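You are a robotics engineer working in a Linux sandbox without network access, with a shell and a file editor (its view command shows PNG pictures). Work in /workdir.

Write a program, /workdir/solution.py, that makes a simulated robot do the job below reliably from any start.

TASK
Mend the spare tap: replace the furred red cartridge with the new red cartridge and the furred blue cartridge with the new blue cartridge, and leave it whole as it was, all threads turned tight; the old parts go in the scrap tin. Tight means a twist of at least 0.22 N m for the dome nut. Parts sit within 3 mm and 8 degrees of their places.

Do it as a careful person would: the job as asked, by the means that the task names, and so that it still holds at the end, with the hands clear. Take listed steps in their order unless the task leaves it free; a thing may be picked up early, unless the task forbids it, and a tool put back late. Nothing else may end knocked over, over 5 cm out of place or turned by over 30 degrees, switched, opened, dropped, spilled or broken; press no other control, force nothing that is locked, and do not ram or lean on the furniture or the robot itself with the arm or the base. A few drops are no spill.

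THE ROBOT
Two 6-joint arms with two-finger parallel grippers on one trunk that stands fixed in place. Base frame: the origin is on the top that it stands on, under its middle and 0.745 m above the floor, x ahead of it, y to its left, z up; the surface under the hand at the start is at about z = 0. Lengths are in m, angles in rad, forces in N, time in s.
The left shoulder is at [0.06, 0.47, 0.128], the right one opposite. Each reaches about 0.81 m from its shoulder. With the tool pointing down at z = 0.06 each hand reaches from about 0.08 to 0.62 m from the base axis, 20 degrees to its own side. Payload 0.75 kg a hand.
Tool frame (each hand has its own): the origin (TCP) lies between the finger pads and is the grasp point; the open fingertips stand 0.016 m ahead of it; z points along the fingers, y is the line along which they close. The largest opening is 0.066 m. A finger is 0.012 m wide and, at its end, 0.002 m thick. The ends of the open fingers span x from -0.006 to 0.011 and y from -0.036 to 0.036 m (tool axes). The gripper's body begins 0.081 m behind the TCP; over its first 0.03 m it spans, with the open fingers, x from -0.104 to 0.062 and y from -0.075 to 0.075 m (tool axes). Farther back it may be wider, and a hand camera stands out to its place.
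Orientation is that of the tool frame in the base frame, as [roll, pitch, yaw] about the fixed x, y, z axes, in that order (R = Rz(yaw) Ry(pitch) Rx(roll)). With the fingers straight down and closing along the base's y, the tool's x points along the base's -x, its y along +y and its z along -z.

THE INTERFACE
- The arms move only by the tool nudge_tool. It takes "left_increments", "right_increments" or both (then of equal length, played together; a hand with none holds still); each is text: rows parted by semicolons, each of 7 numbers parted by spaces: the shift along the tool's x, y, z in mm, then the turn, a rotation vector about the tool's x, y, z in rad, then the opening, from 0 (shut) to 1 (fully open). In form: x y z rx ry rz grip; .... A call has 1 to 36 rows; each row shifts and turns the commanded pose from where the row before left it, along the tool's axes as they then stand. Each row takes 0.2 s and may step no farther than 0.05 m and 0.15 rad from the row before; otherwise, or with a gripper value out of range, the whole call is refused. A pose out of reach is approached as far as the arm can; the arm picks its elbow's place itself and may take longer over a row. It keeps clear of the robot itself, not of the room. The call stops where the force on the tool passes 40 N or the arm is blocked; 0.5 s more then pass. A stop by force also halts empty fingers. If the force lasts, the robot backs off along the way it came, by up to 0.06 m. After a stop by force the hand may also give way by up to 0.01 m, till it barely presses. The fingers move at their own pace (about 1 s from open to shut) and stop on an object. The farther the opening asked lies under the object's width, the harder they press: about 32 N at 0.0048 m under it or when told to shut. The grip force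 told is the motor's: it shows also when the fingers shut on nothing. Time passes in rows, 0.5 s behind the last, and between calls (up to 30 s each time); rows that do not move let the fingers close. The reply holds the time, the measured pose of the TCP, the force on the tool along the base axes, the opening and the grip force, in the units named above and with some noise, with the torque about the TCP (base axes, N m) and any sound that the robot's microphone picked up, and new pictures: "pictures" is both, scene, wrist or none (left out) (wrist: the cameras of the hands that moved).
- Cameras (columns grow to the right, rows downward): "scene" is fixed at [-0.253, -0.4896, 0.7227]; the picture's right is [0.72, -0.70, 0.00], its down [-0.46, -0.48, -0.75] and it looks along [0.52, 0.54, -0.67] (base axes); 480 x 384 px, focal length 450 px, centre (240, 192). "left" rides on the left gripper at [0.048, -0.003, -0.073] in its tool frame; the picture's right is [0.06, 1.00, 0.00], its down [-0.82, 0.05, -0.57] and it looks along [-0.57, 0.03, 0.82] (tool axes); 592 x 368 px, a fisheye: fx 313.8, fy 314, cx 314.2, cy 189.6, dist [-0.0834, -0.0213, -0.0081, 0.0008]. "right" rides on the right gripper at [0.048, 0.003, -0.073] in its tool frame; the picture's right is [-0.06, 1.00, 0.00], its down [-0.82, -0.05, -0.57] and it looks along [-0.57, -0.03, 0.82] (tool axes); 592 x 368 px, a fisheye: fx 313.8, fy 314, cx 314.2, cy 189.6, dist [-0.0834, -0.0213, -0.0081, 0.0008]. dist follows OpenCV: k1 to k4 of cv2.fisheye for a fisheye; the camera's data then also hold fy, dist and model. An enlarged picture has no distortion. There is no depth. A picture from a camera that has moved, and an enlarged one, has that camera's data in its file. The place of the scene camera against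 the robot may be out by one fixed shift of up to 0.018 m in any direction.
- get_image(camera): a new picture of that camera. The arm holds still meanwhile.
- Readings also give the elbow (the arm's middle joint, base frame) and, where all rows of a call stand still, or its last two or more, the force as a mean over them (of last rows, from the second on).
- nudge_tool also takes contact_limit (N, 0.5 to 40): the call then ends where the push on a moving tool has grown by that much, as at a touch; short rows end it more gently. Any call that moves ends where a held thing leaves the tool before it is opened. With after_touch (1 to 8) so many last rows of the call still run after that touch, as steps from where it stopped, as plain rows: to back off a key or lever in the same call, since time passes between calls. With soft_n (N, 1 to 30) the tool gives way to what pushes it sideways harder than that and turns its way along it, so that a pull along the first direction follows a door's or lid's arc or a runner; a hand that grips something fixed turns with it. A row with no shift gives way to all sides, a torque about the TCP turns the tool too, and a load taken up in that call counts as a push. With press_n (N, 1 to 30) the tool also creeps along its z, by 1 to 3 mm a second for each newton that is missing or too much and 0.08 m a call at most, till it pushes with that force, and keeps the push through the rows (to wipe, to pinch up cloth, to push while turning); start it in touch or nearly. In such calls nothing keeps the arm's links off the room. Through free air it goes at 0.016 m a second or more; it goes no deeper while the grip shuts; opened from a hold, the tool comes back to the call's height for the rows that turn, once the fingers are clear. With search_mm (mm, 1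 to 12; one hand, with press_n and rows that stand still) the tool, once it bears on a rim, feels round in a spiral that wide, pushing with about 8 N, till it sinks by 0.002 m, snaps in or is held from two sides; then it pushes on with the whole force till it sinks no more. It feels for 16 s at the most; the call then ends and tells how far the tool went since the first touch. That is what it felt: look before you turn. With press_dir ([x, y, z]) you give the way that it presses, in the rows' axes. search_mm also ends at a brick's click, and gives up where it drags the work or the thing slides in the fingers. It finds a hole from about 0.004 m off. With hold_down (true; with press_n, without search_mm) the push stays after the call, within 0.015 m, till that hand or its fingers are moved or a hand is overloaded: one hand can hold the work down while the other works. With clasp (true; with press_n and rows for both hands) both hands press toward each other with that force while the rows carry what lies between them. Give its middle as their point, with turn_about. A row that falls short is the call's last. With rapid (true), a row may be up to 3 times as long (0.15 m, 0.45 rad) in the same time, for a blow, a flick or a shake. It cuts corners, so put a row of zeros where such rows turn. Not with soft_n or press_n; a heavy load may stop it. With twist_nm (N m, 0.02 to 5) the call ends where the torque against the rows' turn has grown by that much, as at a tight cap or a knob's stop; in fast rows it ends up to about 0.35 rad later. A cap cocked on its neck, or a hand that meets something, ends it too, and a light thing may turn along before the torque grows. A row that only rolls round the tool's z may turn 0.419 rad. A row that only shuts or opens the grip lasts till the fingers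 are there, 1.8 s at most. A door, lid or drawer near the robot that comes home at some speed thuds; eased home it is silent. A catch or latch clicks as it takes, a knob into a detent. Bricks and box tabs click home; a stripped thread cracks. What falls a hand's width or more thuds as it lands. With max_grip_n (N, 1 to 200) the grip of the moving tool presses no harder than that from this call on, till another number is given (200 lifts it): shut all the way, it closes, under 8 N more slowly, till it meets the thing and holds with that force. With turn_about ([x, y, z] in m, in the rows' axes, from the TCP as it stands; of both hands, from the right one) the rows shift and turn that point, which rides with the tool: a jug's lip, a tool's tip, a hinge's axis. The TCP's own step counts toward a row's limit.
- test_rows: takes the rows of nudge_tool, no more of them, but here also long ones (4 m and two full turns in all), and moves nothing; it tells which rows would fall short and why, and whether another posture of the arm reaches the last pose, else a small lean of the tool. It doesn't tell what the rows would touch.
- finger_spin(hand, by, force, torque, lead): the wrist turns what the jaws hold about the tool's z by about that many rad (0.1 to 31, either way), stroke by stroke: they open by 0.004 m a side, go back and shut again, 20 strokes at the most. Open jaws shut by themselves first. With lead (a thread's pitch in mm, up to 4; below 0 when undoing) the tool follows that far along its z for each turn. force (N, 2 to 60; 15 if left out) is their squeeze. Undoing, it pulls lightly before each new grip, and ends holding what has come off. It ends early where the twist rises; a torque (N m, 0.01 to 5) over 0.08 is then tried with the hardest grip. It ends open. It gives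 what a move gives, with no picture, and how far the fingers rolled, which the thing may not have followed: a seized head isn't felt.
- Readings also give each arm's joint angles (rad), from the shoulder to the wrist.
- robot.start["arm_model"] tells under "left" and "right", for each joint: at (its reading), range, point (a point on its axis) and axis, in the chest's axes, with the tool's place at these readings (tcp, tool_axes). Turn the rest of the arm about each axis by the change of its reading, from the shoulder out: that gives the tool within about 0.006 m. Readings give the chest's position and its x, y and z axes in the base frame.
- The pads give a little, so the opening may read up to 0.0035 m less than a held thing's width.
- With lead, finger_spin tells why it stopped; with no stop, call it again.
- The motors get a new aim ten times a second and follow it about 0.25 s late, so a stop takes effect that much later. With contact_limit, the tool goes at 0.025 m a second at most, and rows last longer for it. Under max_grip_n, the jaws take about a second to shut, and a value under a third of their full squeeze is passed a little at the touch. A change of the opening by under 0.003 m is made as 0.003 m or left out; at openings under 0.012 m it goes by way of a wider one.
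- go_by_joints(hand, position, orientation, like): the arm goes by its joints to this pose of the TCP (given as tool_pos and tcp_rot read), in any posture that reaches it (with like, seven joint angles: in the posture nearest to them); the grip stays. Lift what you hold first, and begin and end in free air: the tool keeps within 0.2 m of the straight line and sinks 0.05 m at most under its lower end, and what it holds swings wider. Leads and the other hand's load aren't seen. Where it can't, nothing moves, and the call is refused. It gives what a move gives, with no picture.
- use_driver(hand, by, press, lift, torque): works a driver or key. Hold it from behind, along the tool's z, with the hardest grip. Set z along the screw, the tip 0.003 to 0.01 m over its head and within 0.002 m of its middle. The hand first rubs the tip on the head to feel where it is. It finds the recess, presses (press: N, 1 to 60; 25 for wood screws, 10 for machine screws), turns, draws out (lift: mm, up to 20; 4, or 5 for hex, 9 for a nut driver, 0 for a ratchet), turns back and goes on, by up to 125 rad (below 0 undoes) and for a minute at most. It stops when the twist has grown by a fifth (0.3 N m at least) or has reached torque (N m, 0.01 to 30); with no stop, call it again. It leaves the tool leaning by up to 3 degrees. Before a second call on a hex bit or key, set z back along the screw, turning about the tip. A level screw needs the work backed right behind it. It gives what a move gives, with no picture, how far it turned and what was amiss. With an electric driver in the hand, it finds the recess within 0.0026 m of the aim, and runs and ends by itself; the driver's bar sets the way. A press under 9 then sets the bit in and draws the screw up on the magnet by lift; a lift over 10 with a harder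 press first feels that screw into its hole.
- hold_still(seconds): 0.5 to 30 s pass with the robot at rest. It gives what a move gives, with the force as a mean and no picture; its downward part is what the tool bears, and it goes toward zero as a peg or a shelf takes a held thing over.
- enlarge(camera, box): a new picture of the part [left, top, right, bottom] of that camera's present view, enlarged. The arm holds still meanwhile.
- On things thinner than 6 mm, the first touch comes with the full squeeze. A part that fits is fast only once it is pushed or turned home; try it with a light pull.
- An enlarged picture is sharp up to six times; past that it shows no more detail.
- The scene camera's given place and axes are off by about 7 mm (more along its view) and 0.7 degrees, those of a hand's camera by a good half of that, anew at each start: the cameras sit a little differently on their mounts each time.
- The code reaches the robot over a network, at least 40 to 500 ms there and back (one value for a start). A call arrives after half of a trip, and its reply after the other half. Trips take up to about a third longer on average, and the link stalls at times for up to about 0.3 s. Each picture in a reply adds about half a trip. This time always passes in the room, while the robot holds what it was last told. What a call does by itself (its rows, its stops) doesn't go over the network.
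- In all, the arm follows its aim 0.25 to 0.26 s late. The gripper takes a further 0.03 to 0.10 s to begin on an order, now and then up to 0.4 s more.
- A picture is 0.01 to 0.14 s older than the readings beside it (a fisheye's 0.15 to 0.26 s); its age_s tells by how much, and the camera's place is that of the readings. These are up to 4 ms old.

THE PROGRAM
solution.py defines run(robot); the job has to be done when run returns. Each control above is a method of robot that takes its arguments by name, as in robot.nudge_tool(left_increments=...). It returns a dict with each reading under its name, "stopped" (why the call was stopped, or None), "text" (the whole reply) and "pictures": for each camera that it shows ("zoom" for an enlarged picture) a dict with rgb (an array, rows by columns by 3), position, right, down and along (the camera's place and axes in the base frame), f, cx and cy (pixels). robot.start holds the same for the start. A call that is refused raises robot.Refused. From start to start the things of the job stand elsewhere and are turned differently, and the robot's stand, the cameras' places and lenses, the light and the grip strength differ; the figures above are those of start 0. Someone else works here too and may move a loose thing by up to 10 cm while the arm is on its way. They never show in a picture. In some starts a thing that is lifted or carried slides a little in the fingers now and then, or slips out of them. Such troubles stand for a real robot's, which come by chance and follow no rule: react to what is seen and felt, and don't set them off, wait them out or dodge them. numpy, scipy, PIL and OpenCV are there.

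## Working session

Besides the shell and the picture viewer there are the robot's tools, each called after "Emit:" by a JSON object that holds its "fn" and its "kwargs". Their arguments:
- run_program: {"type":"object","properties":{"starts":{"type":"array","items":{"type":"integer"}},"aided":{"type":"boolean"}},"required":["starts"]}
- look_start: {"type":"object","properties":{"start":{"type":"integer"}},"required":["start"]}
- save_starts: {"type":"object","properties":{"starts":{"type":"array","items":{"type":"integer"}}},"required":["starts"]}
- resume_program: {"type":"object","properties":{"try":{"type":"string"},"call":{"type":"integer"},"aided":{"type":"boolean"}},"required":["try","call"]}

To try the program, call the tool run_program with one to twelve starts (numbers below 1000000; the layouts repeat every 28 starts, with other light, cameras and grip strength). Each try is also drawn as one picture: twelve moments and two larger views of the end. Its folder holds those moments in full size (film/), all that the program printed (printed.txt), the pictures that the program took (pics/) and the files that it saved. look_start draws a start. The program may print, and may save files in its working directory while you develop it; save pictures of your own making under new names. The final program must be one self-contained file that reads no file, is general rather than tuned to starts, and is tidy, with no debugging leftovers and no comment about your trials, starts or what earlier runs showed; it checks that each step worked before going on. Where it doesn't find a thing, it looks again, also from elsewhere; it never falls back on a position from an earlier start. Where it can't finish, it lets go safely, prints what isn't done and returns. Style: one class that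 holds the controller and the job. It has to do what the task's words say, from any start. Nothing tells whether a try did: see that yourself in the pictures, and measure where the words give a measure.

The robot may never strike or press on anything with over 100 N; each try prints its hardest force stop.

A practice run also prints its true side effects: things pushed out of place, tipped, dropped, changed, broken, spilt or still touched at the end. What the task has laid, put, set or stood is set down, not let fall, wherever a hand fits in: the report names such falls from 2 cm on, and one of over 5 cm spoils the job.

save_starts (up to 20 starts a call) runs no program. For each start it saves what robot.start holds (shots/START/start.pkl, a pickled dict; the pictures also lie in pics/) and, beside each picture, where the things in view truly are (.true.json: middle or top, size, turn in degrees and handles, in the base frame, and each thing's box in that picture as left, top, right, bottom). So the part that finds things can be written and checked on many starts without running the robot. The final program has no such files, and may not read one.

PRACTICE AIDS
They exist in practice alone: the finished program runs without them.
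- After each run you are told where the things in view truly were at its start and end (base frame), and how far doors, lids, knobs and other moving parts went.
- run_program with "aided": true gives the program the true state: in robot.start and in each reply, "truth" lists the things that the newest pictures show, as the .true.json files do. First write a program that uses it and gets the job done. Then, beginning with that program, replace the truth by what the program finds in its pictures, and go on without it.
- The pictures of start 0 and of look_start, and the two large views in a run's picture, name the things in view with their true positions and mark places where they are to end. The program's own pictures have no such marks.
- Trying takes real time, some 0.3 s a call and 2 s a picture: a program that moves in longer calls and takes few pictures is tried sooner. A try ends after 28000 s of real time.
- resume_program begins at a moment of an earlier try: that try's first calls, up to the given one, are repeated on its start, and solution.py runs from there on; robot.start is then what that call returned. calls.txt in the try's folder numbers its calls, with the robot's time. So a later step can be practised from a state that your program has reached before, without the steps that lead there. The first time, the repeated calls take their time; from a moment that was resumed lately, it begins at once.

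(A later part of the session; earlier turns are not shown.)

```bash
cd /workdir && cat src/40_handling.py src/50_job.py src/90_run.py
```

```text
    # ------------------------------------------------------------------ handling loose parts

    @staticmethod
    def grips(shape, pose, leaning):
        """Tool poses in a part's frame for taking it as it stands or lies, and what speaks against each."""
        if stands(pose):
            flats = 60 if shape is NUT else 90
            if not leaning:
                ways = lattice(range(0, 360, flats), [0], [0])
            elif shape is CARTRIDGE:
                ways = lattice(range(0, 360, 15), range(-45, 46, 15), [0])
            else:
                ways = lattice(range(0, 360, flats), range(-30, 31, 15), (0, 0.004, 0.008))
            yaws, leans, rises = ways.T
            grips = np.outer(shape.grip + rises, UP), np.array([downward(*angles) for angles in zip(yaws, leans)])
            return grips, (abs(leans) + 2 * abs(wrap(yaws, flats))) / 40 + 100 * rises
        ways = lattice((0, 180), range(-35, 36, 14), (0, -15, 15), (0.005, 0.008, 0.011), (BODY_GRIP, 0.022, 0.012))
        flips, leans, banks, rises, heights = (ways if leaning else np.array([[0, -35, 0, 0.011, BODY_GRIP]])).T
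        frames = pose[1].T @ np.array([upright(heading(pose[1][:, 2]) + flip) @ turn([np.radians(bank), 0, 0])
                                       for flip, bank in zip(flips, banks)])
        grips = compose((np.outer(heights, UP), frames),
                        (np.outer(rises, UP), np.array([downward(0, lean) for lean in leans])))
        return grips, 100 * rises + abs(banks) / 30 + 30 * (BODY_GRIP - heights)

    def best_grips(self, arm, part, leaning, count=1):
        """The best grips on a loose part that the arm can take, each with its cost."""
        grips, costs = self.grips(part.shape, part.pose, leaning)
        places, axes = compose(part.pose, grips)
        costs = costs + self.awkwardness(arm, places, axes, part.shape.opening, [part.name], 0.05)
        order = [i for i in np.argsort(costs) if np.isfinite(costs[i])]
        usable = (i for i in order if self.reaches(arm, places[i], axes[i]))
        return [(costs[i], (grips[0][i], grips[1][i])) for i in islice(usable, count)]

    def free_spots(self, part, axes, taker, near):
        """Poses on or beside the board for a part tilted like `axes`, rated for the arm that is to take it next."""
        shape = part.shape
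        across = np.r_[-0.345, np.arange(-0.27, 0.271, 0.0225), 0.345]
        x, y, yaws = lattice(np.arange(-0.14, 0.09, 0.0225), across, range(0, 360, 30)).T
        turned = turn(np.radians(yaws)[:, None] * UP) @ axes
        places = np.c_[x, y, BOARD_Z * (np.abs(y) < BOARD[3]) - (shape.points @ axes[2]).min()]
        places[:, :2] -= (turned @ shape.middle)[:, :2]
        room = self.room(taker, places, turned, shape.corners, 0, [part.name, "floor"])
        free = room.min(1) > 0.018
        places, turned = places[free], turned[free]
        grips, costs = self.grips(shape, (near, axes), False)
        tools = compose((places[:, None], turned[:, None]), grips)
        costs = costs + self.awkwardness(taker, tools[0].reshape(-1, 3), tools[1].reshape(-1, 3, 3), shape.opening,
                                         [part.name], 0.025).reshape(len(places), len(costs))
        costs += (np.exp(-room[free] / 0.025).sum(1) + 1.5 * np.linalg.norm((places - near)[:, :2], axis=1)
                  + 0.3 * (np.abs(places[:, 1]) > BOARD[3]))[:, None]
        usable = np.isfinite(costs.min(1))
        return SimpleNamespace(poses=(places[usable], turned[usable]), taker=taker, costs=costs[usable],
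                               tools=(tools[0][usable], tools[1][usable]))

    def best_spot(self, arm, part, grip, spots):
        """The cost and the pose of the best spot for a part that the arm holds by a grip."""
        places, axes = raised(compose(spots.poses, grip), 0.005)
        costs = spots.costs.min(1) + self.awkwardness(arm, places, axes, part.shape.opening, [part.name], 0.025)
        for i in np.argsort(costs)[:80]:
            if (np.isfinite(costs[i]) and self.reaches(arm, places[i], axes[i])
                    and self.best_pose(spots.taker, spots.tools[0][i], spots.tools[1][i], spots.costs[i]) is not None):
                return costs[i], (spots.poses[0][i], spots.poses[1][i])
        return np.inf, None

    def shut_on(self, arm, part, width, more=0.0):
        """Shuts the fingers and checks by their gap that they hold the part as intended."""
        self.jaws(arm, 0)
        if not -0.002 < arm.gap - width < 0.0025 + more:
            raise Trouble(f"the fingers read {arm.gap * 1000:.1f} mm on the {part.name}")

    def rise(self, arm, height):
        self.move(arm, self.within_reach(arm, *raised(self.pose(arm), height)), step=0.012)

    def take(self, arm, part, grip):
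        """Picks a loose part up by a grip, after a last look from just above it."""
        shape = part.shape
        self.jaws(arm, shape.opening)
        self.travel(arm, *self.within_reach(arm, *raised(compose(part.pose, grip), 0.045)))
        evidence = [self.close_up(arm, part, part.pose)]
        seen = self.refine(evidence, shape, part.pose, (0.003, 0.003, 0), (0, 0, 0.08 * (shape is not NUT)))
        part.sure = False
        if self.agreement(evidence, shape, seen)[0] < PLAINLY_SEEN or np.linalg.norm(seen[0] - part.pose[0]) > 0.006:
            raise Trouble(f"the {part.name} is not where it was")
        tool = compose(seen, grip)
        self.move(arm, raised(tool, 0.025), raised(tool, 0.004), step=0.008)
        self.settle(arm, *tool)
        if not stands(seen):
            self.shut_on(arm, part, BODY_WIDTH, 0.003)
        else:
            askew = shape is CARTRIDGE and np.abs(grip[1][:2, 1]).min() > 0.1
            self.shut_on(arm, part, shape.width, 0.003 * askew)
        self.hold(arm, part, seen, grip)
        self.rise(arm, 0.03)

    def hold(self, arm, part, pose, grip):
        """Notes that a part which had a pose now rides in the hand, squared up by the pads."""
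        place, axes = invert(grip)
        place[[0, 2]] = compose(invert(self.pose(arm)), pose)[0][[0, 2]]
        part.pose, part.state, arm.load, arm.width = (place, axes), "held", part, arm.gap

    def let_go(self, arm, state):
        part, arm.load = arm.load, None
        part.pose, part.state = compose(self.pose(arm), part.pose), state
        self.jaws(arm, part.shape.opening)

    def put_down(self, arm, pose, state="loose"):
        """Sets the held part down in a pose, feeling for the floor before it lets go."""
        part = arm.load
        self.travel(arm, *self.within_reach(arm, *raised(compose(pose, invert(part.pose)), 0.04)))
        if part.shape is CARTRIDGE:
            self.look_in_hand(arm)
        tool = compose(pose, invert(part.pose))
        self.move(arm, raised(tool, 0.009), step=0.01)
        self.settle(arm, *raised(tool, 0.007), within=0.002)
        short = self.drive(arm, *raised(tool, -0.012), limit=4)
        if not 0.001 < short < 0.02:
            raise Trouble(f"the {part.name} did not come down on its spot")
        self.let_go(arm, state)
        part.pose = np.r_[part.pose[0][:2], pose[0][2]], tipped(part.pose[1], 0 if stands(pose) else 90)
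        part.sure = stands(pose)
        self.rise(arm, 0.045)

    def park(self, arm, taker):
        """Sets the held part on the board, where the taker can pick it up."""
        part = arm.load
        place, axes = compose(self.pose(arm), part.pose)
        for tilt, next_arm in product((0, 90) if part.shape is CARTRIDGE else [0], (taker, arm)):
            spots = self.free_spots(part, tipped(axes, tilt), next_arm, place)
            pose = self.best_spot(arm, part, invert(part.pose), spots)[1]
            if pose:
                return self.put_down(arm, pose)
        raise Trouble(f"there is no room for the {part.name}")

    def shift(self, part, taker):
        """Moves a loose part so that it stands within the taker's reach, or at least comes a step closer."""
        grips = [(arm, *option) for arm in self.arms for option in self.best_grips(arm, part, True, 100)]
        for next_arm, tilt in product(sorted(self.arms, key=lambda arm: arm is not taker), (0, 90)):
            if stands(part.pose) and (tilt or next_arm is not taker):
                continue
            spots = self.free_spots(part, tipped(part.pose[1], tilt), next_arm, part.pose[0])
            best = (np.inf,)
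            for arm, cost, grip in sorted(grips, key=lambda option: option[1]):
                if cost + spots.costs.min(initial=np.inf) < best[0]:
                    spot_cost, pose = self.best_spot(arm, part, grip, spots)
                    best = min(best, (cost + spot_cost, arm, grip, pose), key=lambda option: option[0])
            if np.isfinite(best[0]):
                _, arm, grip, pose = best
                self.take(arm, part, grip)
                self.put_down(arm, pose)
                part.sure = False
                return
        raise Trouble(f"the {part.name} cannot be picked up where it is")

    def bring(self, arm, part):
        """Gets a part to stand where the arm can take it from straight above, and returns that grip."""
        for _ in range(4):
            for holder in self.arms:
                if holder.load:
                    self.park(holder, arm)
            if not part.sure:
                self.find(part)
            grips = self.best_grips(arm, part, False) if stands(part.pose) else []
            if grips:
                return grips[0][1]
            self.shift(part, arm)
        raise Trouble(f"the {part.name} could not be brought within reach")

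    # ------------------------------------------------------------------ working on a valve

    def seat(self, arm, part):
        """A part's pose on its valve."""
        return self.valve(arm, part.shape.seat), upright(180 if part.shape is CARTRIDGE else 0)

    def stroke_start(self, arm, way):
        """The tool's axes over the valve from which the wrist can roll a whole stroke that way (1 tightens)."""
        return downward(heading(self.valve(arm) - self.in_tap_frame(arm, arm.points[0])) + way * STROKE / 2)

    def come_over(self, arm, height, axes):
        self.travel(arm, self.valve(arm, height), axes)
        self.recheck_tap(arm)

    def grip_on_valve(self, arm, part, height, axes):
        """Takes hold of a part on the valve with open fingers that are round it or above it."""
        place = self.valve(arm, height)
        self.move(arm, (np.r_[place[:2], min(self.pose(arm)[0][2], height + 0.004)], axes), step=0.008)
        self.settle(arm, place, axes)
        self.shut_on(arm, part, part.shape.width)

    def roll(self, arm, angle, **options):
        """Rolls the wrist alone by so many degrees (above 0 tightens); returns why it was stopped, or None."""
        path = arm.joints + np.outer(np.linspace(0, np.radians(angle), int(abs(angle) / 8.3) + 2)[1:], np.eye(6)[5])
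        return self.follow(arm, path, touching=True, **options)

    def take_off(self, arm, part):
        """Frees the head, the nut or the cartridge from the valve and lifts it clear."""
        shape = part.shape
        height = shape.seat + shape.grip
        axes = self.stroke_start(arm, -1) if shape is NUT else downward(0)
        self.jaws(arm, shape.opening)
        self.come_over(arm, 0.175, axes)
        self.grip_on_valve(arm, part, height, axes)
        if shape is NUT:
            self.unscrew(arm, part)
        gripped = self.pose(arm)
        clear = (BOSS_Z if shape is CARTRIDGE else SPINDLE_Z) + shape.grip + 0.008
        if self.drive(arm, self.valve(arm, clear), gripped[1], limit=45) > 0.002:
            raise Trouble(f"the {part.name} does not come off")
        self.rest()
        if arm.gap < shape.width - 0.002:
            raise Trouble(f"the fingers slid off the {part.name}")
        seat = self.seat(arm, part)
        grip = shape.grip * UP, seat[1].T @ downward(heading(-gripped[1][:, 0]))
        lift = 0 if shape is NUT else gripped[0][2] - height
        self.hold(arm, part, compose(self.pose(arm), invert(raised(grip, lift))), grip)

    def unscrew(self, arm, nut):
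        """Turns the gripped nut back, stroke by stroke, until a light pull lifts it."""
        for stroke in range(1, 8):
            self.check(arm, self.roll(arm, -STROKE))
            place, axes = self.pose(arm)
            if stroke >= 4 and self.drive(arm, self.valve(arm, place[2] + 0.008), axes, limit=6) < 0.002:
                return
            self.jaws(arm, NUT.opening)
            height = NUT.seat + NUT.grip + min(stroke * STROKE / 360, 3) * PITCH
            self.grip_on_valve(arm, nut, height, self.stroke_start(arm, -1))
        raise Trouble(f"the {nut.name} does not come loose")

    def put_on(self, arm, part):
        """Fits a part to the valve; one that an earlier attempt left there comes off first."""
        shape = part.shape
        if part.state == "fitted":
            self.take_off(arm, part)
        self.take(arm, part, self.bring(arm, part))
        seat, rim = self.seat(arm, part), BOSS_Z if shape is CARTRIDGE else SPINDLE_Z
        if shape is NUT:
            seat = seat[0], self.stroke_start(arm, 1) @ part.pose[1]
        place, axes = compose(seat, invert(part.pose))
        self.come_over(arm, place[2] + rim - shape.seat + 0.025, axes)
        if shape is not NUT:
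            self.look_in_hand(arm)
        tool = compose(seat, invert(part.pose))
        above = raised(tool, rim - shape.seat + 0.008)
        self.move(arm, raised(above, 0.002), step=0.008)
        self.settle(arm, *above, within=0.0004, point=part.pose[0])
        if shape is CARTRIDGE:
            self.lower_cartridge(arm, tool)
        elif shape is NUT:
            self.screw_on(arm, tool)
        else:
            self.press_on(arm, raised(tool, rim - shape.seat - 0.003))
        self.rise(arm, 0.175 - self.pose(arm)[0][2])

    def lower_cartridge(self, arm, tool):
        short = self.drive(arm, *raised(tool, -0.008), limit=8)
        if abs(short - 0.008) > 0.0035:
            raise Trouble(f"the {arm.load.name} stopped {(short - 0.008) * 1000:.0f} mm off its seat")
        self.let_go(arm, "fitted")

    def screw_on(self, arm, tool):
        """Lowers the nut onto its thread, runs it down and turns it tight."""
        nut, thread = arm.load, 3 * PITCH
        # A nut that catches on the cartridge's shoulder is centred by the next grips and then sinks.
        if self.drive(arm, *tool, limit=4) > thread + 0.014:
            raise Trouble(f"the {nut.name} does not go over the cartridge")
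        self.let_go(arm, "fitted")
        turned = 0.0
        while turned < 7 * 360:
            height = NUT.seat + NUT.grip + max(thread - turned / 360 * PITCH, 0)
            self.grip_on_valve(arm, nut, height, self.stroke_start(arm, 1))
            self.check(arm, self.push(arm, *self.pose(arm), -3))
            start, tight = arm.joints[5], False
            while not tight and np.degrees(arm.joints[5] - start) < STROKE - 10:
                stopped = self.roll(arm, STROKE - np.degrees(arm.joints[5] - start), twist_nm=0.2,
                                    slow=1 + (turned > 800))
                if stopped and "torque" not in stopped:
                    self.check(arm, stopped)
                tight = stopped and self.tighten(arm)
            turned += np.degrees(arm.joints[5] - start)
            self.ease(arm)
            self.jaws(arm, NUT.opening)
            if tight and turned < 2 * 360:
                raise Trouble(f"the {nut.name} jammed after {turned / 360:.1f} turns")
            if tight:
                return
        raise Trouble(f"the {nut.name} does not get tight")

    def tighten(self, arm):
        """Twists on in small steps; tells whether the torque of a tight nut was reached."""
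        for _ in range(10):
            self.check(arm, self.send(arm, [np.radians(0.6) * np.eye(6)[5]] + [np.zeros(6)] * 2))
            if arm.moment[2] > TIGHT:
                return True
        return False

    def press_on(self, arm, tool):
        """Starts the head on the spindle, lets it find its way down, and presses it home by its cap."""
        head = arm.load
        if self.drive(arm, *tool, limit=4, stride=0.002) > 0.007:
            raise Trouble(f"the {head.name} does not come down on its spindle")
        self.let_go(arm, "fitted")
        self.move(arm, (self.valve(arm, 0.18), tool[1]), step=0.01)
        self.jaws(arm, 0)
        home = self.valve(arm, CAP_Z) - tool[1] @ FINGERTIP, tool[1]
        self.settle(arm, *raised(home, 0.024))
        self.snapped = False
        if self.drive(arm, *raised(home, 0.002), limit=22, stride=0.004) > 0.002:
            raise Trouble(f"the {head.name} does not slide down its spindle")
        for forces in (range(4, 60, 4), (12, 28), (12, 36), (12, 44)):
            for force in forces:
                if self.snapped or self.push(arm, *self.pose(arm), -force, slow=3):
                    break
            self.ease(arm)
        if not self.snapped:
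            raise Trouble(f"the {head.name} did not snap home")

    # ------------------------------------------------------------------ the job

    def remove(self, arm, part):
        """Gets a part off the valve; the head and the nut wait on the board."""
        if part.state == "fitted":
            self.take_off(arm, part)
        if not part.furred:
            self.bring(arm, part)

    def scrap(self, part):
        """Stands an old cartridge in the tin, which the left arm reaches."""
        arm = self.left
        if arm.load is not part:
            self.take(arm, part, self.bring(arm, part))
        views = []
        for yaw in (-90, 0):
            self.travel(arm, *self.within_reach(arm, self.furniture["tin"][0] + upright(yaw) @ [-0.03, 0, 0.23],
                                                downward(yaw)))
            views.append(self.look(arm))
        self.find_tin(views)
        middle, axes, _, _ = self.furniture["tin"]
        x, y, yaws = lattice((-0.035, 0, 0.035), (-0.015, 0.015), range(0, 360, 45)).T
        poses = middle + np.c_[x, y, np.full_like(x, TIN_FLOOR)] @ axes.T, turn(np.radians(yaws)[:, None] * UP)
        tools = compose(poses, invert(part.pose))
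        costs = self.awkwardness(arm, *tools, part.shape.opening, ["tin"], 0.05)
        costs += np.exp(-self.room(arm, *poses, part.shape.corners, 0, ["tin", "floor"]) / 0.02).sum(1)
        best = self.best_pose(arm, *tools, costs)
        if best is None:
            raise Trouble("the scrap tin is out of reach")
        self.put_down(arm, (poses[0][best], poses[1][best]), "scrapped")

    def recover(self):
        """After a failed step: notes a part that has left the fingers, and takes the hands up."""
        self.rest()
        for arm in self.arms:
            if arm.aside:
                continue
            if arm.load and arm.gap < arm.width - 0.004:
                arm.load.state, arm.load.sure, arm.load = "lost", False, None
            self.ease(arm)
            if not arm.load:
                self.jaws(arm, max(min(arm.gap + 0.03, NUT.opening), arm.gap + 0.012))
            height = 0.2 - self.pose(arm)[0][2]
            if height > 0:
                self.rise(arm, height)

    def persist(self, step, *things):
        """Does a step, and begins it again from how things then are whenever it fails."""
        for self.attempt in range(ATTEMPTS):
            try:
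                if self.attempt:
                    self.recover()
                return step(*things)
            except Trouble:
                if self.attempt == ATTEMPTS - 1:
                    raise

    def add_part(self, name, shape, colour, state, furred=False):
        self.parts.append(SimpleNamespace(name=name, shape=shape, colour=colour, state=state, furred=furred,
                                          pose=None, sure=False))
        return self.parts[-1]

    def take_stock(self):
        """Finds what stands about the tap in the views that the arms were calibrated on."""
        views = self.left.views + self.right.views
        self.find_leaflet(views)
        self.find_tin(views)
        for part in self.parts:
            poses = self.candidates(part, views) if part.state == "lost" else []
            if poses:
                part.pose, part.state = poses[0], "loose"

    def mend(self):
        steps = [("finding the tap", self.find_tap),
                 *[(f"calibrating the {arm.name} arm", self.calibrate, arm) for arm in self.arms],
                 ("finding the things", self.take_stock)]
        for arm, water in ((self.left, "hot"), (self.right, "cold")):
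            head = self.add_part(f"{water} tap head", HEAD, arm.colour, "fitted")
            nut = self.add_part(f"{water} dome nut", NUT, arm.colour, "fitted")
            old = self.add_part(f"furred {arm.colour} cartridge", CARTRIDGE, arm.colour, "fitted", furred=True)
            new = self.add_part(f"new {arm.colour} cartridge", CARTRIDGE, arm.colour, "lost")
            steps += [(f"fetching the {new.name}", self.bring, arm, new),
                      *[(f"taking off the {part.name}", self.remove, arm, part) for part in (head, nut, old)],
                      (f"scrapping the {old.name}", self.scrap, old),
                      *[(f"fitting the {part.name}", self.put_on, arm, part) for part in (new, nut, head)]]
        self.work_through(steps)

    def work_through(self, steps):
        for number, (_, step, *things) in enumerate(steps):
            try:
                self.persist(step, *things)
            except Trouble as trouble:
                print(f"Stopped because {trouble}. Not done:", ", ".join(step[0] for step in steps[number:]) + ".")
                break
        self.withdraw()

    def withdraw(self):
        """Sets down whatever is still held and takes both hands out of the way."""
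        for arm in self.arms:
            try:
                self.recover()
                if arm.load:
                    self.park(arm, arm)
                self.step_aside(arm)
            except Trouble as trouble:
                print(f"The {arm.name} hand could not be cleared away: {trouble}.")


def run(robot):
    TapMender(robot).mend()
```

```bash
cd /workdir && cat src/15_plan.py src/20_calib.py src/25_survey.py; cat dev/dbg.py; cat tmp/st.py; cat res.sh
```

```text
    # ------------------------------------------------------------------ keeping clear

    def fixtures(self, arm, skip=()):
        """The tap, the furniture that is not named in `skip`, and what the robot stands on."""
        things = TAP + [box for name, box in self.furniture.items() if name not in skip]
        post = self.in_tap_frame(arm, np.zeros(3))
        things += [block(post, (0, 0, 1), 0.045), block(post, (0.06, 0.06, 0.04))]
        for foot in (self.in_tap_frame(arm, each.points[0] * [1, 1, 0]) for each in self.arms):
            things += [block(foot, (0.03, 0.03, 0.12), 0.05), block(foot, (0.07, 0.07, 0), 0.03)]
        return things

    def obstacles(self, arm, skip=()):
        """Everything that a hand has to keep clear of, but for the things named in `skip`."""
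        return self.fixtures(arm, skip) + ([] if "floor" in skip else [WORK_BOARD, TABLE]) + [
            block(part.pose[0] + part.pose[1] @ part.shape.middle, part.shape.half, 0.002, part.pose[1])
            for part in self.parts if part.state in ("loose", "scrapped") and part.name not in skip]

    def room(self, arm, places, axes, points, spare=0.0, skip=()):
        """For each pose and each obstacle, how near the obstacle comes to points that ride on the pose."""
        points = places[:, None] + points @ axes.transpose(0, 2, 1)
        nearest = []
        for middle, frame, half, rounding in self.obstacles(arm, skip):
            outside = np.abs((points - middle) @ frame) - half
            distance = np.linalg.norm(np.maximum(outside, 0), axis=-1) + np.minimum(outside.max(-1), 0)
            nearest.append((distance + spare).min(1) - rounding)
        return np.array(nearest).T

    def awkwardness(self, arm, places, axes, gap, skip=(), lift=0.0):
        """What speaks against each tool pose, and the way up from it; infinite where it will not do."""
        stretch = self.stretch(arm, places + min(lift, 0.025) * UP, axes)
        costs, near = np.full(len(places), np.inf), np.flatnonzero((stretch < 0.985) & (axes[:, 2, 2] < -0.47))
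        if len(near):
            room = np.min([self.room(arm, places[near] + rise * UP, axes[near], *hand_outline(gap), skip)
                           for rise in np.arange(0, lift + 0.001, 0.025)], 0)
            costs[near] = np.where(room.min(1) > 0.008, np.exp(-room / 0.012).sum(1), np.inf)
        return costs + 10 * np.maximum(stretch - 0.95, 0)

    def reaches(self, arm, place, axes):
        """Whether the arm can come down to a pose and has room left there for corrections."""
        joints = self.solve(arm, place, axes)
        if joints is None or self.leeway(arm, joints) < 0.22:
            return False
        above, leaned = self.within_reach(arm, np.r_[place[:2], 0.2], axes)
        return self.room(arm, above[None], leaned[None], *hand_outline(FULL_GAP)).min() > 0.012

    def best_pose(self, arm, places, axes, costs):
        """The index of the cheapest pose that the joints' ranges allow, or None."""
        for i in np.argsort(costs)[:60]:
            if np.isfinite(costs[i]) and self.reaches(arm, places[i], axes[i]):
                return i
        return None

    def travel(self, arm, place, axes):
        """Goes up, across and down to a pose, as low as the things in between allow."""
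        for other in self.arms:
            if other is not arm and not other.aside:
                self.step_aside(other)
        self.cross(arm, place, axes)

    def step_aside(self, arm):
        """Takes the hand up and out of the other hand's way."""
        self.cross(arm, np.array([-0.03, 0.34 * arm.side, 0.24]), downward(0))
        arm.aside = True

    def cross(self, arm, place, axes):
        start, start_axes = self.pose(arm)
        points, spare = hand_outline(arm.gap)
        if arm.load:
            corners = arm.load.shape.corners @ arm.load.pose[1].T + arm.load.pose[0]
            points, spare = np.vstack([points, corners]), np.r_[spare, 0 * corners[:, 0]]
        ends, options = ((start, start_axes), (place, axes)), []
        for detour, height in product((0, 0.06, 0.12), np.arange(0.15, 0.36, 0.02)):
            tops = [self.within_reach(arm, np.r_[spot[:2], height], frame) if height > spot[2] else (spot, frame)
                    for spot, frame in ends]
            # A detour does its turning farther from the robot's post.
            between = [self.within_reach(arm, spot + [detour, 0, 0], frame) for spot, frame in tops if detour]
            rise = self.route(arm, arm.joints, tops[:1]) if height > start[2] else [arm.joints]
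            level = rise and self.route(arm, rise[-1], between + tops[1:], 0.035)
            drop = level and self.route(arm, level[-1], ends[1:])
            if drop:
                poses = [self.pose(arm, joints) for joints in rise[-1:] + level]
                room = self.room(arm, *map(np.array, zip(*poses)), points, spare).min()
                if room > 0.002:
                    options.append((room - 0.01 * height - 0.03 * detour, rise + level + drop))
                if room > 0.02:
                    break
        if not options:
            raise Trouble(f"the {arm.name} arm has no clear way to {np.round(place, 3)}")
        self.check(arm, self.follow(arm, max(options, key=lambda option: option[0])[1]))

    # ------------------------------------------------------------------ pictures

    def look(self, arm, around=None, radius=0.05, fresh=True):
        """A picture from a hand at rest, enlarged around a place if one is given."""
        if fresh:
            self.rest()
        if around is None:
            picture = self.robot.get_image(camera=arm.name)["pictures"][arm.name]
        else:
            whole = self.view(arm, arm.lens)
            middle = whole.pixels(np.asarray(around))
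            half = arm.lens["f"] * radius / np.linalg.norm(around - whole.place)
            size = np.array(arm.lens["rgb"].shape[1::-1])
            half = np.clip(half, 30, size[1] / 2 - 1)
            middle = np.clip(middle, half, size - half)
            box = [int(v) for v in (*(middle - half), *(middle + half))]
            picture = self.robot.enlarge(camera=arm.name, box=box)["pictures"]["zoom"]
        return self.view(arm, picture)

    def view(self, arm, picture, joints=None, errors=None):
        """A hand camera's picture with the camera's true pose in the tap's frame."""
        joints = arm.joints if joints is None else joints
        tool, tool_axes = self.pose(arm, joints, errors)
        place, axes = self.mount(arm, errors)
        place, axes = tool + tool_axes @ place, tool_axes @ axes
        return SimpleNamespace(arm=arm, picture=picture, joints=joints, gap=arm.gap, place=place, axes=axes,
                               tool=tool, tool_axes=tool_axes,
                               pixels=lambda points: project(picture, (points - place) @ axes))

    @staticmethod
    def unhidden(picture):
        """Mask of the pixels that show neither the black robot nor the rim of the lens."""
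        value = cv2.GaussianBlur(picture["rgb"].max(2), (0, 0), 1)
        dark = (value < 0.27 * np.percentile(value, 85)).astype(np.uint8)
        mask = 1 - cv2.dilate(cv2.morphologyEx(dark, cv2.MORPH_OPEN, np.ones((7, 7))), np.ones((9, 9)))
        mask[:4] = mask[-4:] = mask[:, :4] = mask[:, -4:] = 0
        if "dist" in picture:
            rows, columns = np.indices(mask.shape)
            mask[np.hypot(columns - picture["cx"], rows - picture["cy"]) > 0.89 * picture["f"]] = 0
        return mask

    @staticmethod
    def greenness(picture):
        red, green, blue = np.moveaxis(cv2.GaussianBlur(picture["rgb"].astype(np.float32), (0, 0), 0.8), -1, 0)
        return green - 0.92 * red - 1.5 * np.maximum(blue - 1.2 * green, 0)

    @staticmethod
    def tint(picture, colour):
        """How red or how blue each pixel is."""
        red, green, blue = np.moveaxis(cv2.GaussianBlur(picture["rgb"].astype(np.float32), (0, 0), 0.8), -1, 0)
        return red - 1.5 * green if colour == "red" else blue - 0.7 * red - 0.4 * green

    # ------------------------------------------------------------------ calibration

    def find_board(self, shots):
        """Origin, yaw and score of the tap's frame from (picture, place, axes) in the base frame."""
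        cell = 0.005
        x, y = np.meshgrid(np.arange(-0.25, 0.95, cell), np.arange(-0.7, 0.7, cell), indexing="ij")
        floor = np.stack([x, y, np.full_like(x, 0.02)], -1)
        votes = np.zeros(x.shape, np.float32)
        for picture, place, axes in shots:
            red, green, blue = np.moveaxis(cv2.GaussianBlur(picture["rgb"], (0, 0), 1).astype(np.float32), -1, 0)
            vote = np.clip(10 * (green / (red + 1) - 1.05), -1, 1) * self.unhidden(picture)
            points = (floor - place) @ axes
            votes += sample(vote, project(picture, points)) * (points[..., 2] > 0.02)
        votes = np.clip(votes, -1, 1)
        u, v = np.meshgrid(*[np.arange(-76, 77) * cell] * 2, indexing="ij")
        best = (-np.inf, None, None)
        for yaw in np.arange(-44.5, 45, 1.5):
            a, b, _ = np.moveaxis(np.stack([u, v, 0 * u], -1) @ upright(yaw), -1, 0)
            inside = lambda box, grow=0.0: ((a > box[0] - grow) & (a < box[1] + grow)
                                            & (b > box[2] - grow) & (b < box[3] + grow))
            pattern = (2.0 * (inside(BOARD) & ~inside(SLAB)) - inside(BOARD, 0.04)).astype(np.float32)
            scores = cv2.matchTemplate(votes, pattern, cv2.TM_CCORR) / np.abs(pattern).sum()
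            i, j = np.unravel_index(scores.argmax(), scores.shape)
            if scores[i, j] > best[0]:
                best = (scores[i, j], np.array([x[i + 76, j + 76], y[i + 76, j + 76], 0]), yaw)
        return best

    @staticmethod
    def fixture_edges(eye, boxes):
        """Points on the outlines of slab or board, their tangents, and the ways to the green."""
        points, tangents, greens = [], [], []
        for box in boxes:
            inwards = box is BOARD
            for k, bound in enumerate(box):
                across, along = np.eye(3)[k // 2], np.eye(3)[1 - k // 2]
                out = across * (1 if k % 2 else -1)
                height = BOARD_Z if inwards or (eye - bound * across) @ out > 0 else SLAB_Z
                spots = np.linspace(*box[2 - k // 2 * 2:4 - k // 2 * 2], 62 // (1 + k // 2))[1:-1]
                points.append(bound * across + spots[:, None] * along + height * UP)
                tangents += [along] * len(spots)
                greens += [-out if inwards else out] * len(spots)
        return np.vstack(points), np.array(tangents), np.array(greens)

    @staticmethod
    def finger_edges(gap):
        """Points on the outlines of both fingers, their tangents, and the ways to the background."""
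        points, tangents, outwards = [], [], []
        corners = FINGER + [0, gap / 2, 0]
        for side in (1, -1):
            for k, (first, last, count, out) in enumerate(((0.2, 0.92, 14, [1, 0, 1]), (0.2, 0.8, 8, [0, -1, 0]),
                                                           (0.08, 0.9, 22, [0, -1, 0]))):
                a, b = corners[k:k + 2] * [1, side, 1]
                points.append(a + np.linspace(first, last, count)[:, None] * (b - a))
                tangents += [unit(b - a)] * count
                outwards += [np.multiply(out, [1, side, 1])] * count
        return np.vstack(points), np.array(tangents), np.array(outwards, float)

    @staticmethod
    def circle_edges(centre, radius, count=24):
        """Points on a level circle, their tangents, and the ways to its middle."""
        angles = np.linspace(0, 2 * np.pi, count, endpoint=False)
        out = np.c_[np.cos(angles), np.sin(angles), 0 * angles]
        return centre + radius * out, np.cross(UP, out), -out

    def finger_outline(self, view):
        """The fingers' outlines in a view, as something to fit the arm's errors to."""
        def to_pixels(errors):
            place, axes = self.mount(view.arm, errors)
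            return lambda points: project(view.picture, (points - place) @ axes)

        image = cv2.GaussianBlur(view.picture["rgb"].mean(2).astype(np.float32), (0, 0), 0.8)
        return SimpleNamespace(to_pixels=to_pixels, edges=lambda: self.finger_edges(view.gap), image=image,
                               usable=np.ones(image.shape, np.uint8), settled=False)

    def tap_outlines(self, view, boxes=(SLAB, BOARD)):
        """The outlines of slab and board in a view, and that of the cap on the arm's own tap head."""
        arm = view.arm

        def now(errors=None):
            return self.view(arm, view.picture, view.joints, errors)

        common = dict(to_pixels=lambda errors: now(errors).pixels, usable=self.unhidden(view.picture),
                      settled=False)
        return [SimpleNamespace(edges=lambda: self.fixture_edges(now().place, boxes),
                                image=self.greenness(view.picture), **common),
                SimpleNamespace(edges=lambda: self.circle_edges(self.valve(arm, CAP_Z), CAP_RADIUS),
                                image=self.tint(view.picture, arm.colour), **common)]

    @staticmethod
    def fit_errors(arm, outlines, reaches, expected, spread=ERROR_SPREAD):
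        """Fits the arm's errors to outlines; new ones are sought within each reach (pixels) in turn."""
        def misses(errors, outline):
            return ((outline.to_pixels(errors)(outline.points) - outline.seen) * outline.normals).sum(1)

        def stacked(errors):
            return np.concatenate([misses(errors, outline) for outline in outlines])

        free = np.flatnonzero(spread)
        steps = np.diag(spread)[free]
        for reach in reaches:
            for outline in outlines:
                edges = outline.edges()
                pixels, normals = edge_normals(outline.to_pixels(arm.errors), *edges)
                seen, steepness = find_edges(outline.image, outline.usable, pixels, normals,
                                             min(reach, 5) if outline.settled else reach)
                good = steepness > 1.5
                outline.points, outline.seen, outline.normals = edges[0][good], seen[good], normals[good]
            for _ in range(4):
                miss = stacked(arm.errors)
                slopes = np.array([stacked(arm.errors + 1e-4 * step) - miss for step in steps]).T * 1e4
                weighted = slopes.T / (max(reach / 5, 0.5) ** 2 + miss ** 2) / 4
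                pull = weighted @ miss + (arm.errors - expected)[free] / spread[free]
                arm.errors = arm.errors - np.linalg.solve(weighted @ slopes + np.eye(len(free)), pull) @ steps
        for outline in outlines:
            outline.agreeing = np.sum(np.abs(misses(arm.errors, outline)) < 1.5)
            outline.settled = outline.agreeing > 0.7 * len(outline.points)

    @staticmethod
    def valve(arm, height=0.0):
        return np.array([0, VALVE_Y * arm.side, height])

    def find_tap(self):
        """Finds the board with the tap roughly, from the pictures at hand or from further ones."""
        pictures = list(self.robot.start["pictures"].values())
        for spot in (None, (0.22, 0.2), (0.16, 0.3), (0.3, 0.15)):
            if spot:
                for arm in self.arms:
                    self.move(arm, ([spot[0], spot[1] * arm.side, 0.32], downward(-60 * arm.side)))
                    pictures.append(self.look(arm).picture)
                pictures.append(self.robot.get_image(camera="scene")["pictures"]["scene"])
            score, origin, yaw = self.find_board([(p, p["position"], self.picture_axes(p)) for p in pictures])
            if score > (0.2 if spot else 0.33):
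                for arm in self.arms:
                    arm.expected[12:] = arm.errors[12:] = [*origin, np.radians(yaw)]
                return
        raise Trouble("the tap was not found")

    def calibrate(self, arm):
        """Learns the arm's errors from its fingers' outlines and from views of its own valve."""
        side, outlines = arm.side, []
        arm.errors, arm.views = arm.expected.copy(), []
        self.travel(arm, np.array([0.02 + 0.015 * self.attempt, 0.35 * side, 0.2]), downward(90 * side, -22))
        for gap in (0.02, FULL_GAP):
            self.jaws(arm, gap)
            outlines.append(self.finger_outline(self.look(arm, self.pose(arm)[0], 0.041)))
        self.fit_errors(arm, outlines, [50, 25, 10, 4], arm.expected)
        if min(outline.agreeing for outline in outlines) < 55:
            raise Trouble(f"the {arm.name} camera does not show the fingers clearly")
        for y, height, yaw in ((0.16, 0.24, -90), (0.09, 0.26, 0), (0.09, 0.175, 0), (0.09, 0.175, 80),
                               (0.09, 0.175, -90), (0.09, 0.175, -170), (0.2, 0.125, -100)):
            self.move(arm, self.within_reach(arm, [0, y * side, height + 0.01 * self.attempt], downward(yaw * side)))
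            view = self.look(arm)
            if not arm.views:
                self.lock_on(view, outlines)
            edges, cap = self.tap_outlines(view)
            outlines += [edges, cap]
            self.fit_errors(arm, outlines, [14, 8, 4], arm.expected)
            arm.views.append(view)
            if len(arm.views) in (2, 3) and not (edges.settled and cap.agreeing >= 14):
                raise Trouble(f"the {arm.name} camera's pictures do not fit the tap")
            if len(arm.views) == 5:
                self.measure_play(arm)
        self.fit_errors(arm, outlines, [4, 3], arm.expected)
        arm.views = [self.view(arm, view.picture, view.joints) for view in arm.views]
        self.balance(arm)

    def lock_on(self, view, fingers):
        """Fits the arm's errors to a first view, trying each nearby spot of its colour as the tap head's cap."""
        arm = view.arm
        top = self.valve(arm, CAP_Z)
        size = np.pi * (CAP_RADIUS * arm.lens["f"] / np.linalg.norm(top - view.place)) ** 2
        brightness = cv2.GaussianBlur(view.picture["rgb"], (0, 0), 1).max(2)
        mask = self.tint(view.picture, arm.colour) > 0.17 * brightness + 4
        _, _, stats, middles = cv2.connectedComponentsWithStats(mask.astype(np.uint8))
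        lines = sight_lines(view.picture, middles[np.abs(stats[:, 4] / size - 0.9) < 0.75]) @ view.axes.T
        shifts = view.place + lines * (CAP_Z - view.place[2]) / lines[:, 2:] - top
        start, fits = arm.errors, []
        for shift in [*lattice([0], (0, -0.035, 0.035), [0]), *shifts[np.linalg.norm(shifts, axis=1) < 0.1]]:
            arm.errors = start + np.r_[np.zeros(12), turn(start[15] * UP) @ shift, 0]
            edges, cap = self.tap_outlines(view)
            self.fit_errors(arm, fingers + [edges, cap], [24, 20, 14, 8, 4], arm.expected)
            fits.append((edges.agreeing + 8 * cap.agreeing, arm.errors))
        arm.errors = max(fits, key=lambda fit: fit[0])[1]

    def balance(self, arm):
        """Learns from the slab's pale flecks what white looks like to the arm's camera."""
        flecks = lattice((-0.052, -0.045, 0.045, 0.052), np.arange(-0.12, 0.12, 0.002), [SLAB_Z])
        colours = []
        for view in arm.views:
            pixels = view.pixels(flecks)
            pixels = pixels[sample(self.unhidden(view.picture), pixels, 0) > 0].astype(int)
            colours.append(view.picture["rgb"][pixels[:, 1], pixels[:, 0]])
        colours = np.vstack(colours).astype(float)
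        level = colours.mean(1)
        arm.white = np.median(colours[level > np.percentile(level, 75)], 0)

    def recheck_tap(self, arm):
        """Measures anew where the tap stands, since working on it can shift it."""
        before, spread = arm.errors.copy(), np.r_[np.zeros(12), 0.003, 0.003, 0, 0.006]
        for reaches in ([8, 4], [40, 24, 14, 8, 4]):
            outlines = self.tap_outlines(self.look(arm), [SLAB])[:1]
            self.fit_errors(arm, outlines, reaches, before, spread * reaches[0] / 8)
            if outlines[0].settled and outlines[0].agreeing > 20:
                return
            arm.errors = before.copy()
        raise Trouble("the tap is not where it was")



import pickle as _pk, time as _time, traceback as _tb, copy as _copy
np.set_printoptions(precision=3, suppress=True, linewidth=200)
LOG=open('log.txt','w')
def log(*a):
    LOG.write(' '.join(str(v) for v in a)+'\n'); LOG.flush()
def _overlay(v,shape,pose):
    img=np.ascontiguousarray(v.picture['rgb'][:,:,::-1])
    px=v.pixels(shape.points@pose[1].T+pose[0])
    for sp in shape.spans: cv2.polylines(img,[cv2.convexHull(np.rint(px[sp]*16).astype(np.int32))],True,(0,255,255),1,cv2.LINE_AA,4)
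    return img
def fmt(pose):
    p,A=pose; return f"{np.round(p*1000,1)} yaw={heading(A[:,0]):.1f} z={np.round(A[:,2]*57.3,1)}"
class Counter:
    def __init__(s,robot,start=None): s.r=robot; s.n=0; s.truth=None; s.start=start or robot.start; s.Refused=robot.Refused
    def __getattr__(s,k):
        f=getattr(s.r,k)
        def g(**kw):
            s.n+=1; rep=f(**kw); s.last=rep
            if rep.get('truth'): s.truth=rep['truth']
            ex=[l for l in rep['text'].split('\n') if l.startswith(('heard','stopped'))]
            if ex: log('        | call',s.n,*[e[:70] for e in ex],repr(rep.get('heard')))
            return rep
        return g
class Dev(TapMender):
    t=0; shots=0; O=None; evid=()
    def read(s,rep):
        if 'time_s' in rep: s.t=rep['time_s']
        return super().read(rep)
    def say(s,*a): log(f"[{s.robot.n} t={s.t:.0f}]",*a)
    def show(s,a,tag=''):
        p,R=s.pose(a); e=np.degrees(Rotation.from_matrix(R@np.diag([-1.,1,-1])).as_euler('xyz'))
        s.say(f"{tag:10s} {a.name[0]} p={np.round(p*1000,1)} e={np.round(e,1)} F={a.force} Mz={a.moment[2]} gap={a.gap*1000:.1f} gf={a.squeeze}")
    def true(s,name):
        T=getattr(s.robot,'truth',None)
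        if not T: return
        if s.O is None:
            s.O=np.array([t for t in s.robot.start['truth'] if t['name']=='green work board'][0]['centre'])*[1,1,0]+[.03,0,0]
        for x in T:
            if x['name']==name or ('dome' in name and 'dome' in x['name']): log('        T',x['name'],np.round((np.array(x['centre'])-s.O)*1000),'yaw',wrap(x['yaw']-90),'tilt',x.get('tilt'))
    def close_up(s,arm,part,pose,radius=0.05):
        r=super().close_up(arm,part,pose,radius); s.evid=list(s.evid)+[r]; return r
    def picture(s,tag,part,pose):
        for v,sg in s.evid:
            s.shots+=1; name=f"v{s.shots:02d}_{tag}"
            cv2.imwrite(name+'.jpg',_overlay(v,part.shape,pose))
            _pk.dump(dict(picture=v.picture,place=v.place,axes=v.axes,tool=v.tool,tool_axes=v.tool_axes,gap=v.gap,joints=v.joints,arm=v.arm.name,white=v.arm.white,pose=pose,name=part.name),open(name+'.pkl','wb'))
        if s.evid:
            s.say('  seen',tag,s.shots,part.name,'mid',np.round((pose[0]+pose[1]@part.shape.middle)*1000,1),fmt(pose),'agree',[round(float(x),2) for x in s.agreement(s.evid,part.shape,pose)]); s.true(part.name)
        s.evid=()
    def inspect(s,part):
        s.evid=(); r=super().inspect(part); s.picture('insp',part,part.pose); return r
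    def look_in_hand(s,arm):
        s.evid=(); b=arm.load.pose; r=super().look_in_hand(arm); s.say('  in hand',fmt(b),'->',fmt(arm.load.pose)); s.picture('hand',arm.load,compose(s.pose(arm),arm.load.pose)); return r
    def refine(s,evidence,shape,pose,*a,**k):
        r=super().refine(evidence,shape,pose,*a,**k)
        if getattr(s,'taking',None):
            part=s.taking; s.taking=None; s.say('  moved by',np.round((r[0]-pose[0])*1000,1)); s.picture('take',part,r)
        return r
    def take(s,arm,part,grip):
        s.evid=(); s.say('take',arm.name,part.name,fmt(compose(part.pose,grip))); s.taking=part
        try: return super().take(arm,part,grip)
        finally: s.taking=None
    def put_down(s,arm,pose,state='loose'):
        part=arm.load; s.say('put_down',arm.name,part.name,fmt(pose)); super().put_down(arm,pose,state); s.say('  put',fmt(part.pose))
    def shut_on(s,arm,part,*a):
        try: super().shut_on(arm,part,*a)
        finally: s.show(arm,'  shut')
    def drive(s,arm,place,axes,limit,**k):
        s.trace=[]; z0=s.pose(arm)[0]
        try: r=super().drive(arm,place,axes,limit,**k)
        finally: s.say('  drive',np.round(z0*1000,1),'to',np.round(place*1000,1),' '.join(s.trace)); s.trace=None
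        s.show(arm,f'  short {r*1000:.1f}'); return r
    def push(s,arm,place,axes,force,slow=4):
        r=super().push(arm,place,axes,force,slow)
        if getattr(s,'trace',None) is None and force<-3.5: s.show(arm,f'  press {force}')
        if getattr(s,'trace',None) is not None: p=s.pose(arm)[0]; s.trace.append(f"{abs(force):.0f}:{p[2]*1000:.1f}({np.linalg.norm((p-place)[:2])*1000:.1f},{arm.force[2]:.0f})")
        return r
    def settle(s,arm,place,axes,*a,**k):
        n=s.robot.n; r=super().settle(arm,place,axes,*a,**k)
        if s.robot.n-n>7 or r>.002: s.say(f'  settle {s.robot.n-n} calls miss {r*1000:.2f}')
        return r
    def roll(s,arm,angle,**k):
        r=super().roll(arm,angle,**k); s.show(arm,f'  roll {angle:.0f}'); return r
    def tighten(s,arm):
        n=s.robot.n; r=super().tighten(arm); s.show(arm,f'  tighten {r} {s.robot.n-n}'); return r
    def recheck_tap(s,arm):
        b=arm.errors.copy(); super().recheck_tap(arm); d=arm.errors-b; s.say('  tap moved',np.round(d[12:14]*1000,1),round(np.degrees(d[15]),2))
    def calibrate(s,a):
        super().calibrate(a); s.say(a.name,np.round(np.degrees(a.errors[:6]),1),np.round(a.errors[6:9]*1000,1),'play',np.round(np.degrees(a.play)*100),'fingers',s.fing)
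        _pk.dump(dict(errors=a.errors,expected=a.expected,white=a.white,views=[(v.picture,v.joints,v.gap) for v in a.views]),open(a.name+'.pkl','wb'))
    def fit_errors(s,arm,outlines,*a,**k):
        TapMender.fit_errors(arm,outlines,*a,**k)
        if len(outlines)>1: s.fing=[int(o.agreeing) for o in outlines[:2]]
    def candidates(s,part,views):
        r=super().candidates(part,views); s.say('candidates',part.name,[fmt(p) for p in r]); return r
    def find_tin(s,views):
        super().find_tin(views); s.true('scrap tin')
    def match_flat(s,*a):
        r=super().match_flat(*a); s.say('flat',fmt(r[:2]),round(r[2],2)); return r
    def audit(s,arm,tag):
        if not s.robot.start.get('truth'): return
        s.rest(); s.robot.get_image(camera=arm.name); s.robot.n; part=arm.load; pose=compose(s.pose(arm),part.pose); mid=pose[0]+pose[1]@part.shape.middle
        s.true('nothing')
        c=[x for x in s.robot.truth if x['name']==part.name or 'dome' in x['name'] and 'dome' in part.name]
        if not c: s.say('  AUDIT',tag,part.name,'not in view, gap',arm.gap); return
        x=min(c,key=lambda x:np.linalg.norm(np.array(x['centre'])-s.O-mid)); d=(np.array(x['centre'])-s.O-mid)@s.pose(arm)[1]*1000
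        s.say('  AUDIT' if np.linalg.norm(d)>3.5 or abs(x.get('tilt',0)-np.degrees(np.arccos(min(pose[1][2,2],1))))>2.5 else '  audit',tag,part.name,np.round(d,1),'tilt',x.get('tilt'),round(np.degrees(np.arccos(min(pose[1][2,2],1)))),'gap',arm.gap)
    def cross(s,arm,place,axes):
        super().cross(arm,place,axes)
        if arm.load: s.audit(arm,'carried')
    def recover(s):
        s.say('recover'); super().recover()
    def persist(s,step,*things):
        def wrapped(*t):
            try: return step(*t)
            except Trouble as e:
                s.say('TROUBLE',e); print('trouble at',s.robot.n,step.__name__,str(e)[:110]); s.evid=(); raise
        return super().persist(wrapped,*things)
    def work_through(s,steps):
        first=0
        if RESUME:
            first,n,arms,parts,s.furniture,s.O=_pk.load(open(RESUME,'rb'))
            for p,d in zip(s.parts,parts): p.__dict__.update(d)
            for a,d in zip(s.arms,arms): a.__dict__.update(d); a.load=next((p for p in s.parts if p.name==d['load']),None)
            s.robot.n=n; s.rest()
        def marked(k,name,step):
            def go(*t):
                if k not in s.done:
                    s.done.add(k); s.say('=====',k,name,f'cpu {_time.process_time():.0f}')
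                    _pk.dump((k,s.robot.n,[{**{f:getattr(a,f) for f in ('errors','expected','play','slack','grip','white','aside','width')},'load':a.load and a.load.name} for a in s.arms],
                        [{f:getattr(p,f) for f in ('pose','state','sure')} for p in s.parts],s.furniture,s.O),open(f'step{k}.pkl','wb'))
                return step(*t)
            go.__name__=f'{k} {name}'; return go
        s.done=set()
        super().work_through([(name,marked(k,name,step),*t) for k,(name,step,*t) in enumerate(steps)][first:LAST])
RESUME=None; LAST=None; START=None
def run(robot):
    start=_pk.load(open(START,'rb')) if START else None
    if not START: _pk.dump(robot.start,open('start.pkl','wb'))
    m=Dev(Counter(robot,start))
    try: m.mend()
    except Exception as e: log(_tb.format_exc()); print('CRASHED',repr(e)[:150])
exec(open('/workdir/tmp/v0.py').read())
def fmt(pose):
    p,A=pose; return f"{np.round(p*1000,1)} yaw={heading(A[:,0]):.1f} z={np.round(A[:,2]*57.3,1)}"
class R2:
    def __init__(s,run): s.start=pickle.load(open(f'/workdir/runs/{run}/start.pkl','rb'))
def state(run,k,cls=TapMender):
    m=cls(R2(run) if cls is TapMender else run); m.work_through=lambda steps: None; m.mend()
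    first,n,arms,parts,m.furniture,m.O=pickle.load(open(f'/workdir/runs/{run}/step{k}.pkl','rb'))
    for p,d in zip(m.parts,parts): p.__dict__.update(d)
    for a,d in zip(m.arms,arms): a.__dict__.update(d); a.load=next((p for p in m.parts if p.name==d['load']),None)
    return m
#!/bin/sh
# res.sh RUN STEP [LAST]
R=/workdir/runs/$1
S=$R/start.pkl; [ -f $S ] || S=$(cat $R/start.txt)
echo "RESUME='$R/step$2.pkl'; START='$S'; LAST=${3:-None}; open('start.txt','w').write(START)" > /workdir/dev/res.py
cd /workdir && ./mk.sh dev/dbg.py dev/res.py; grep "===== $2 " $R/log.txt
```

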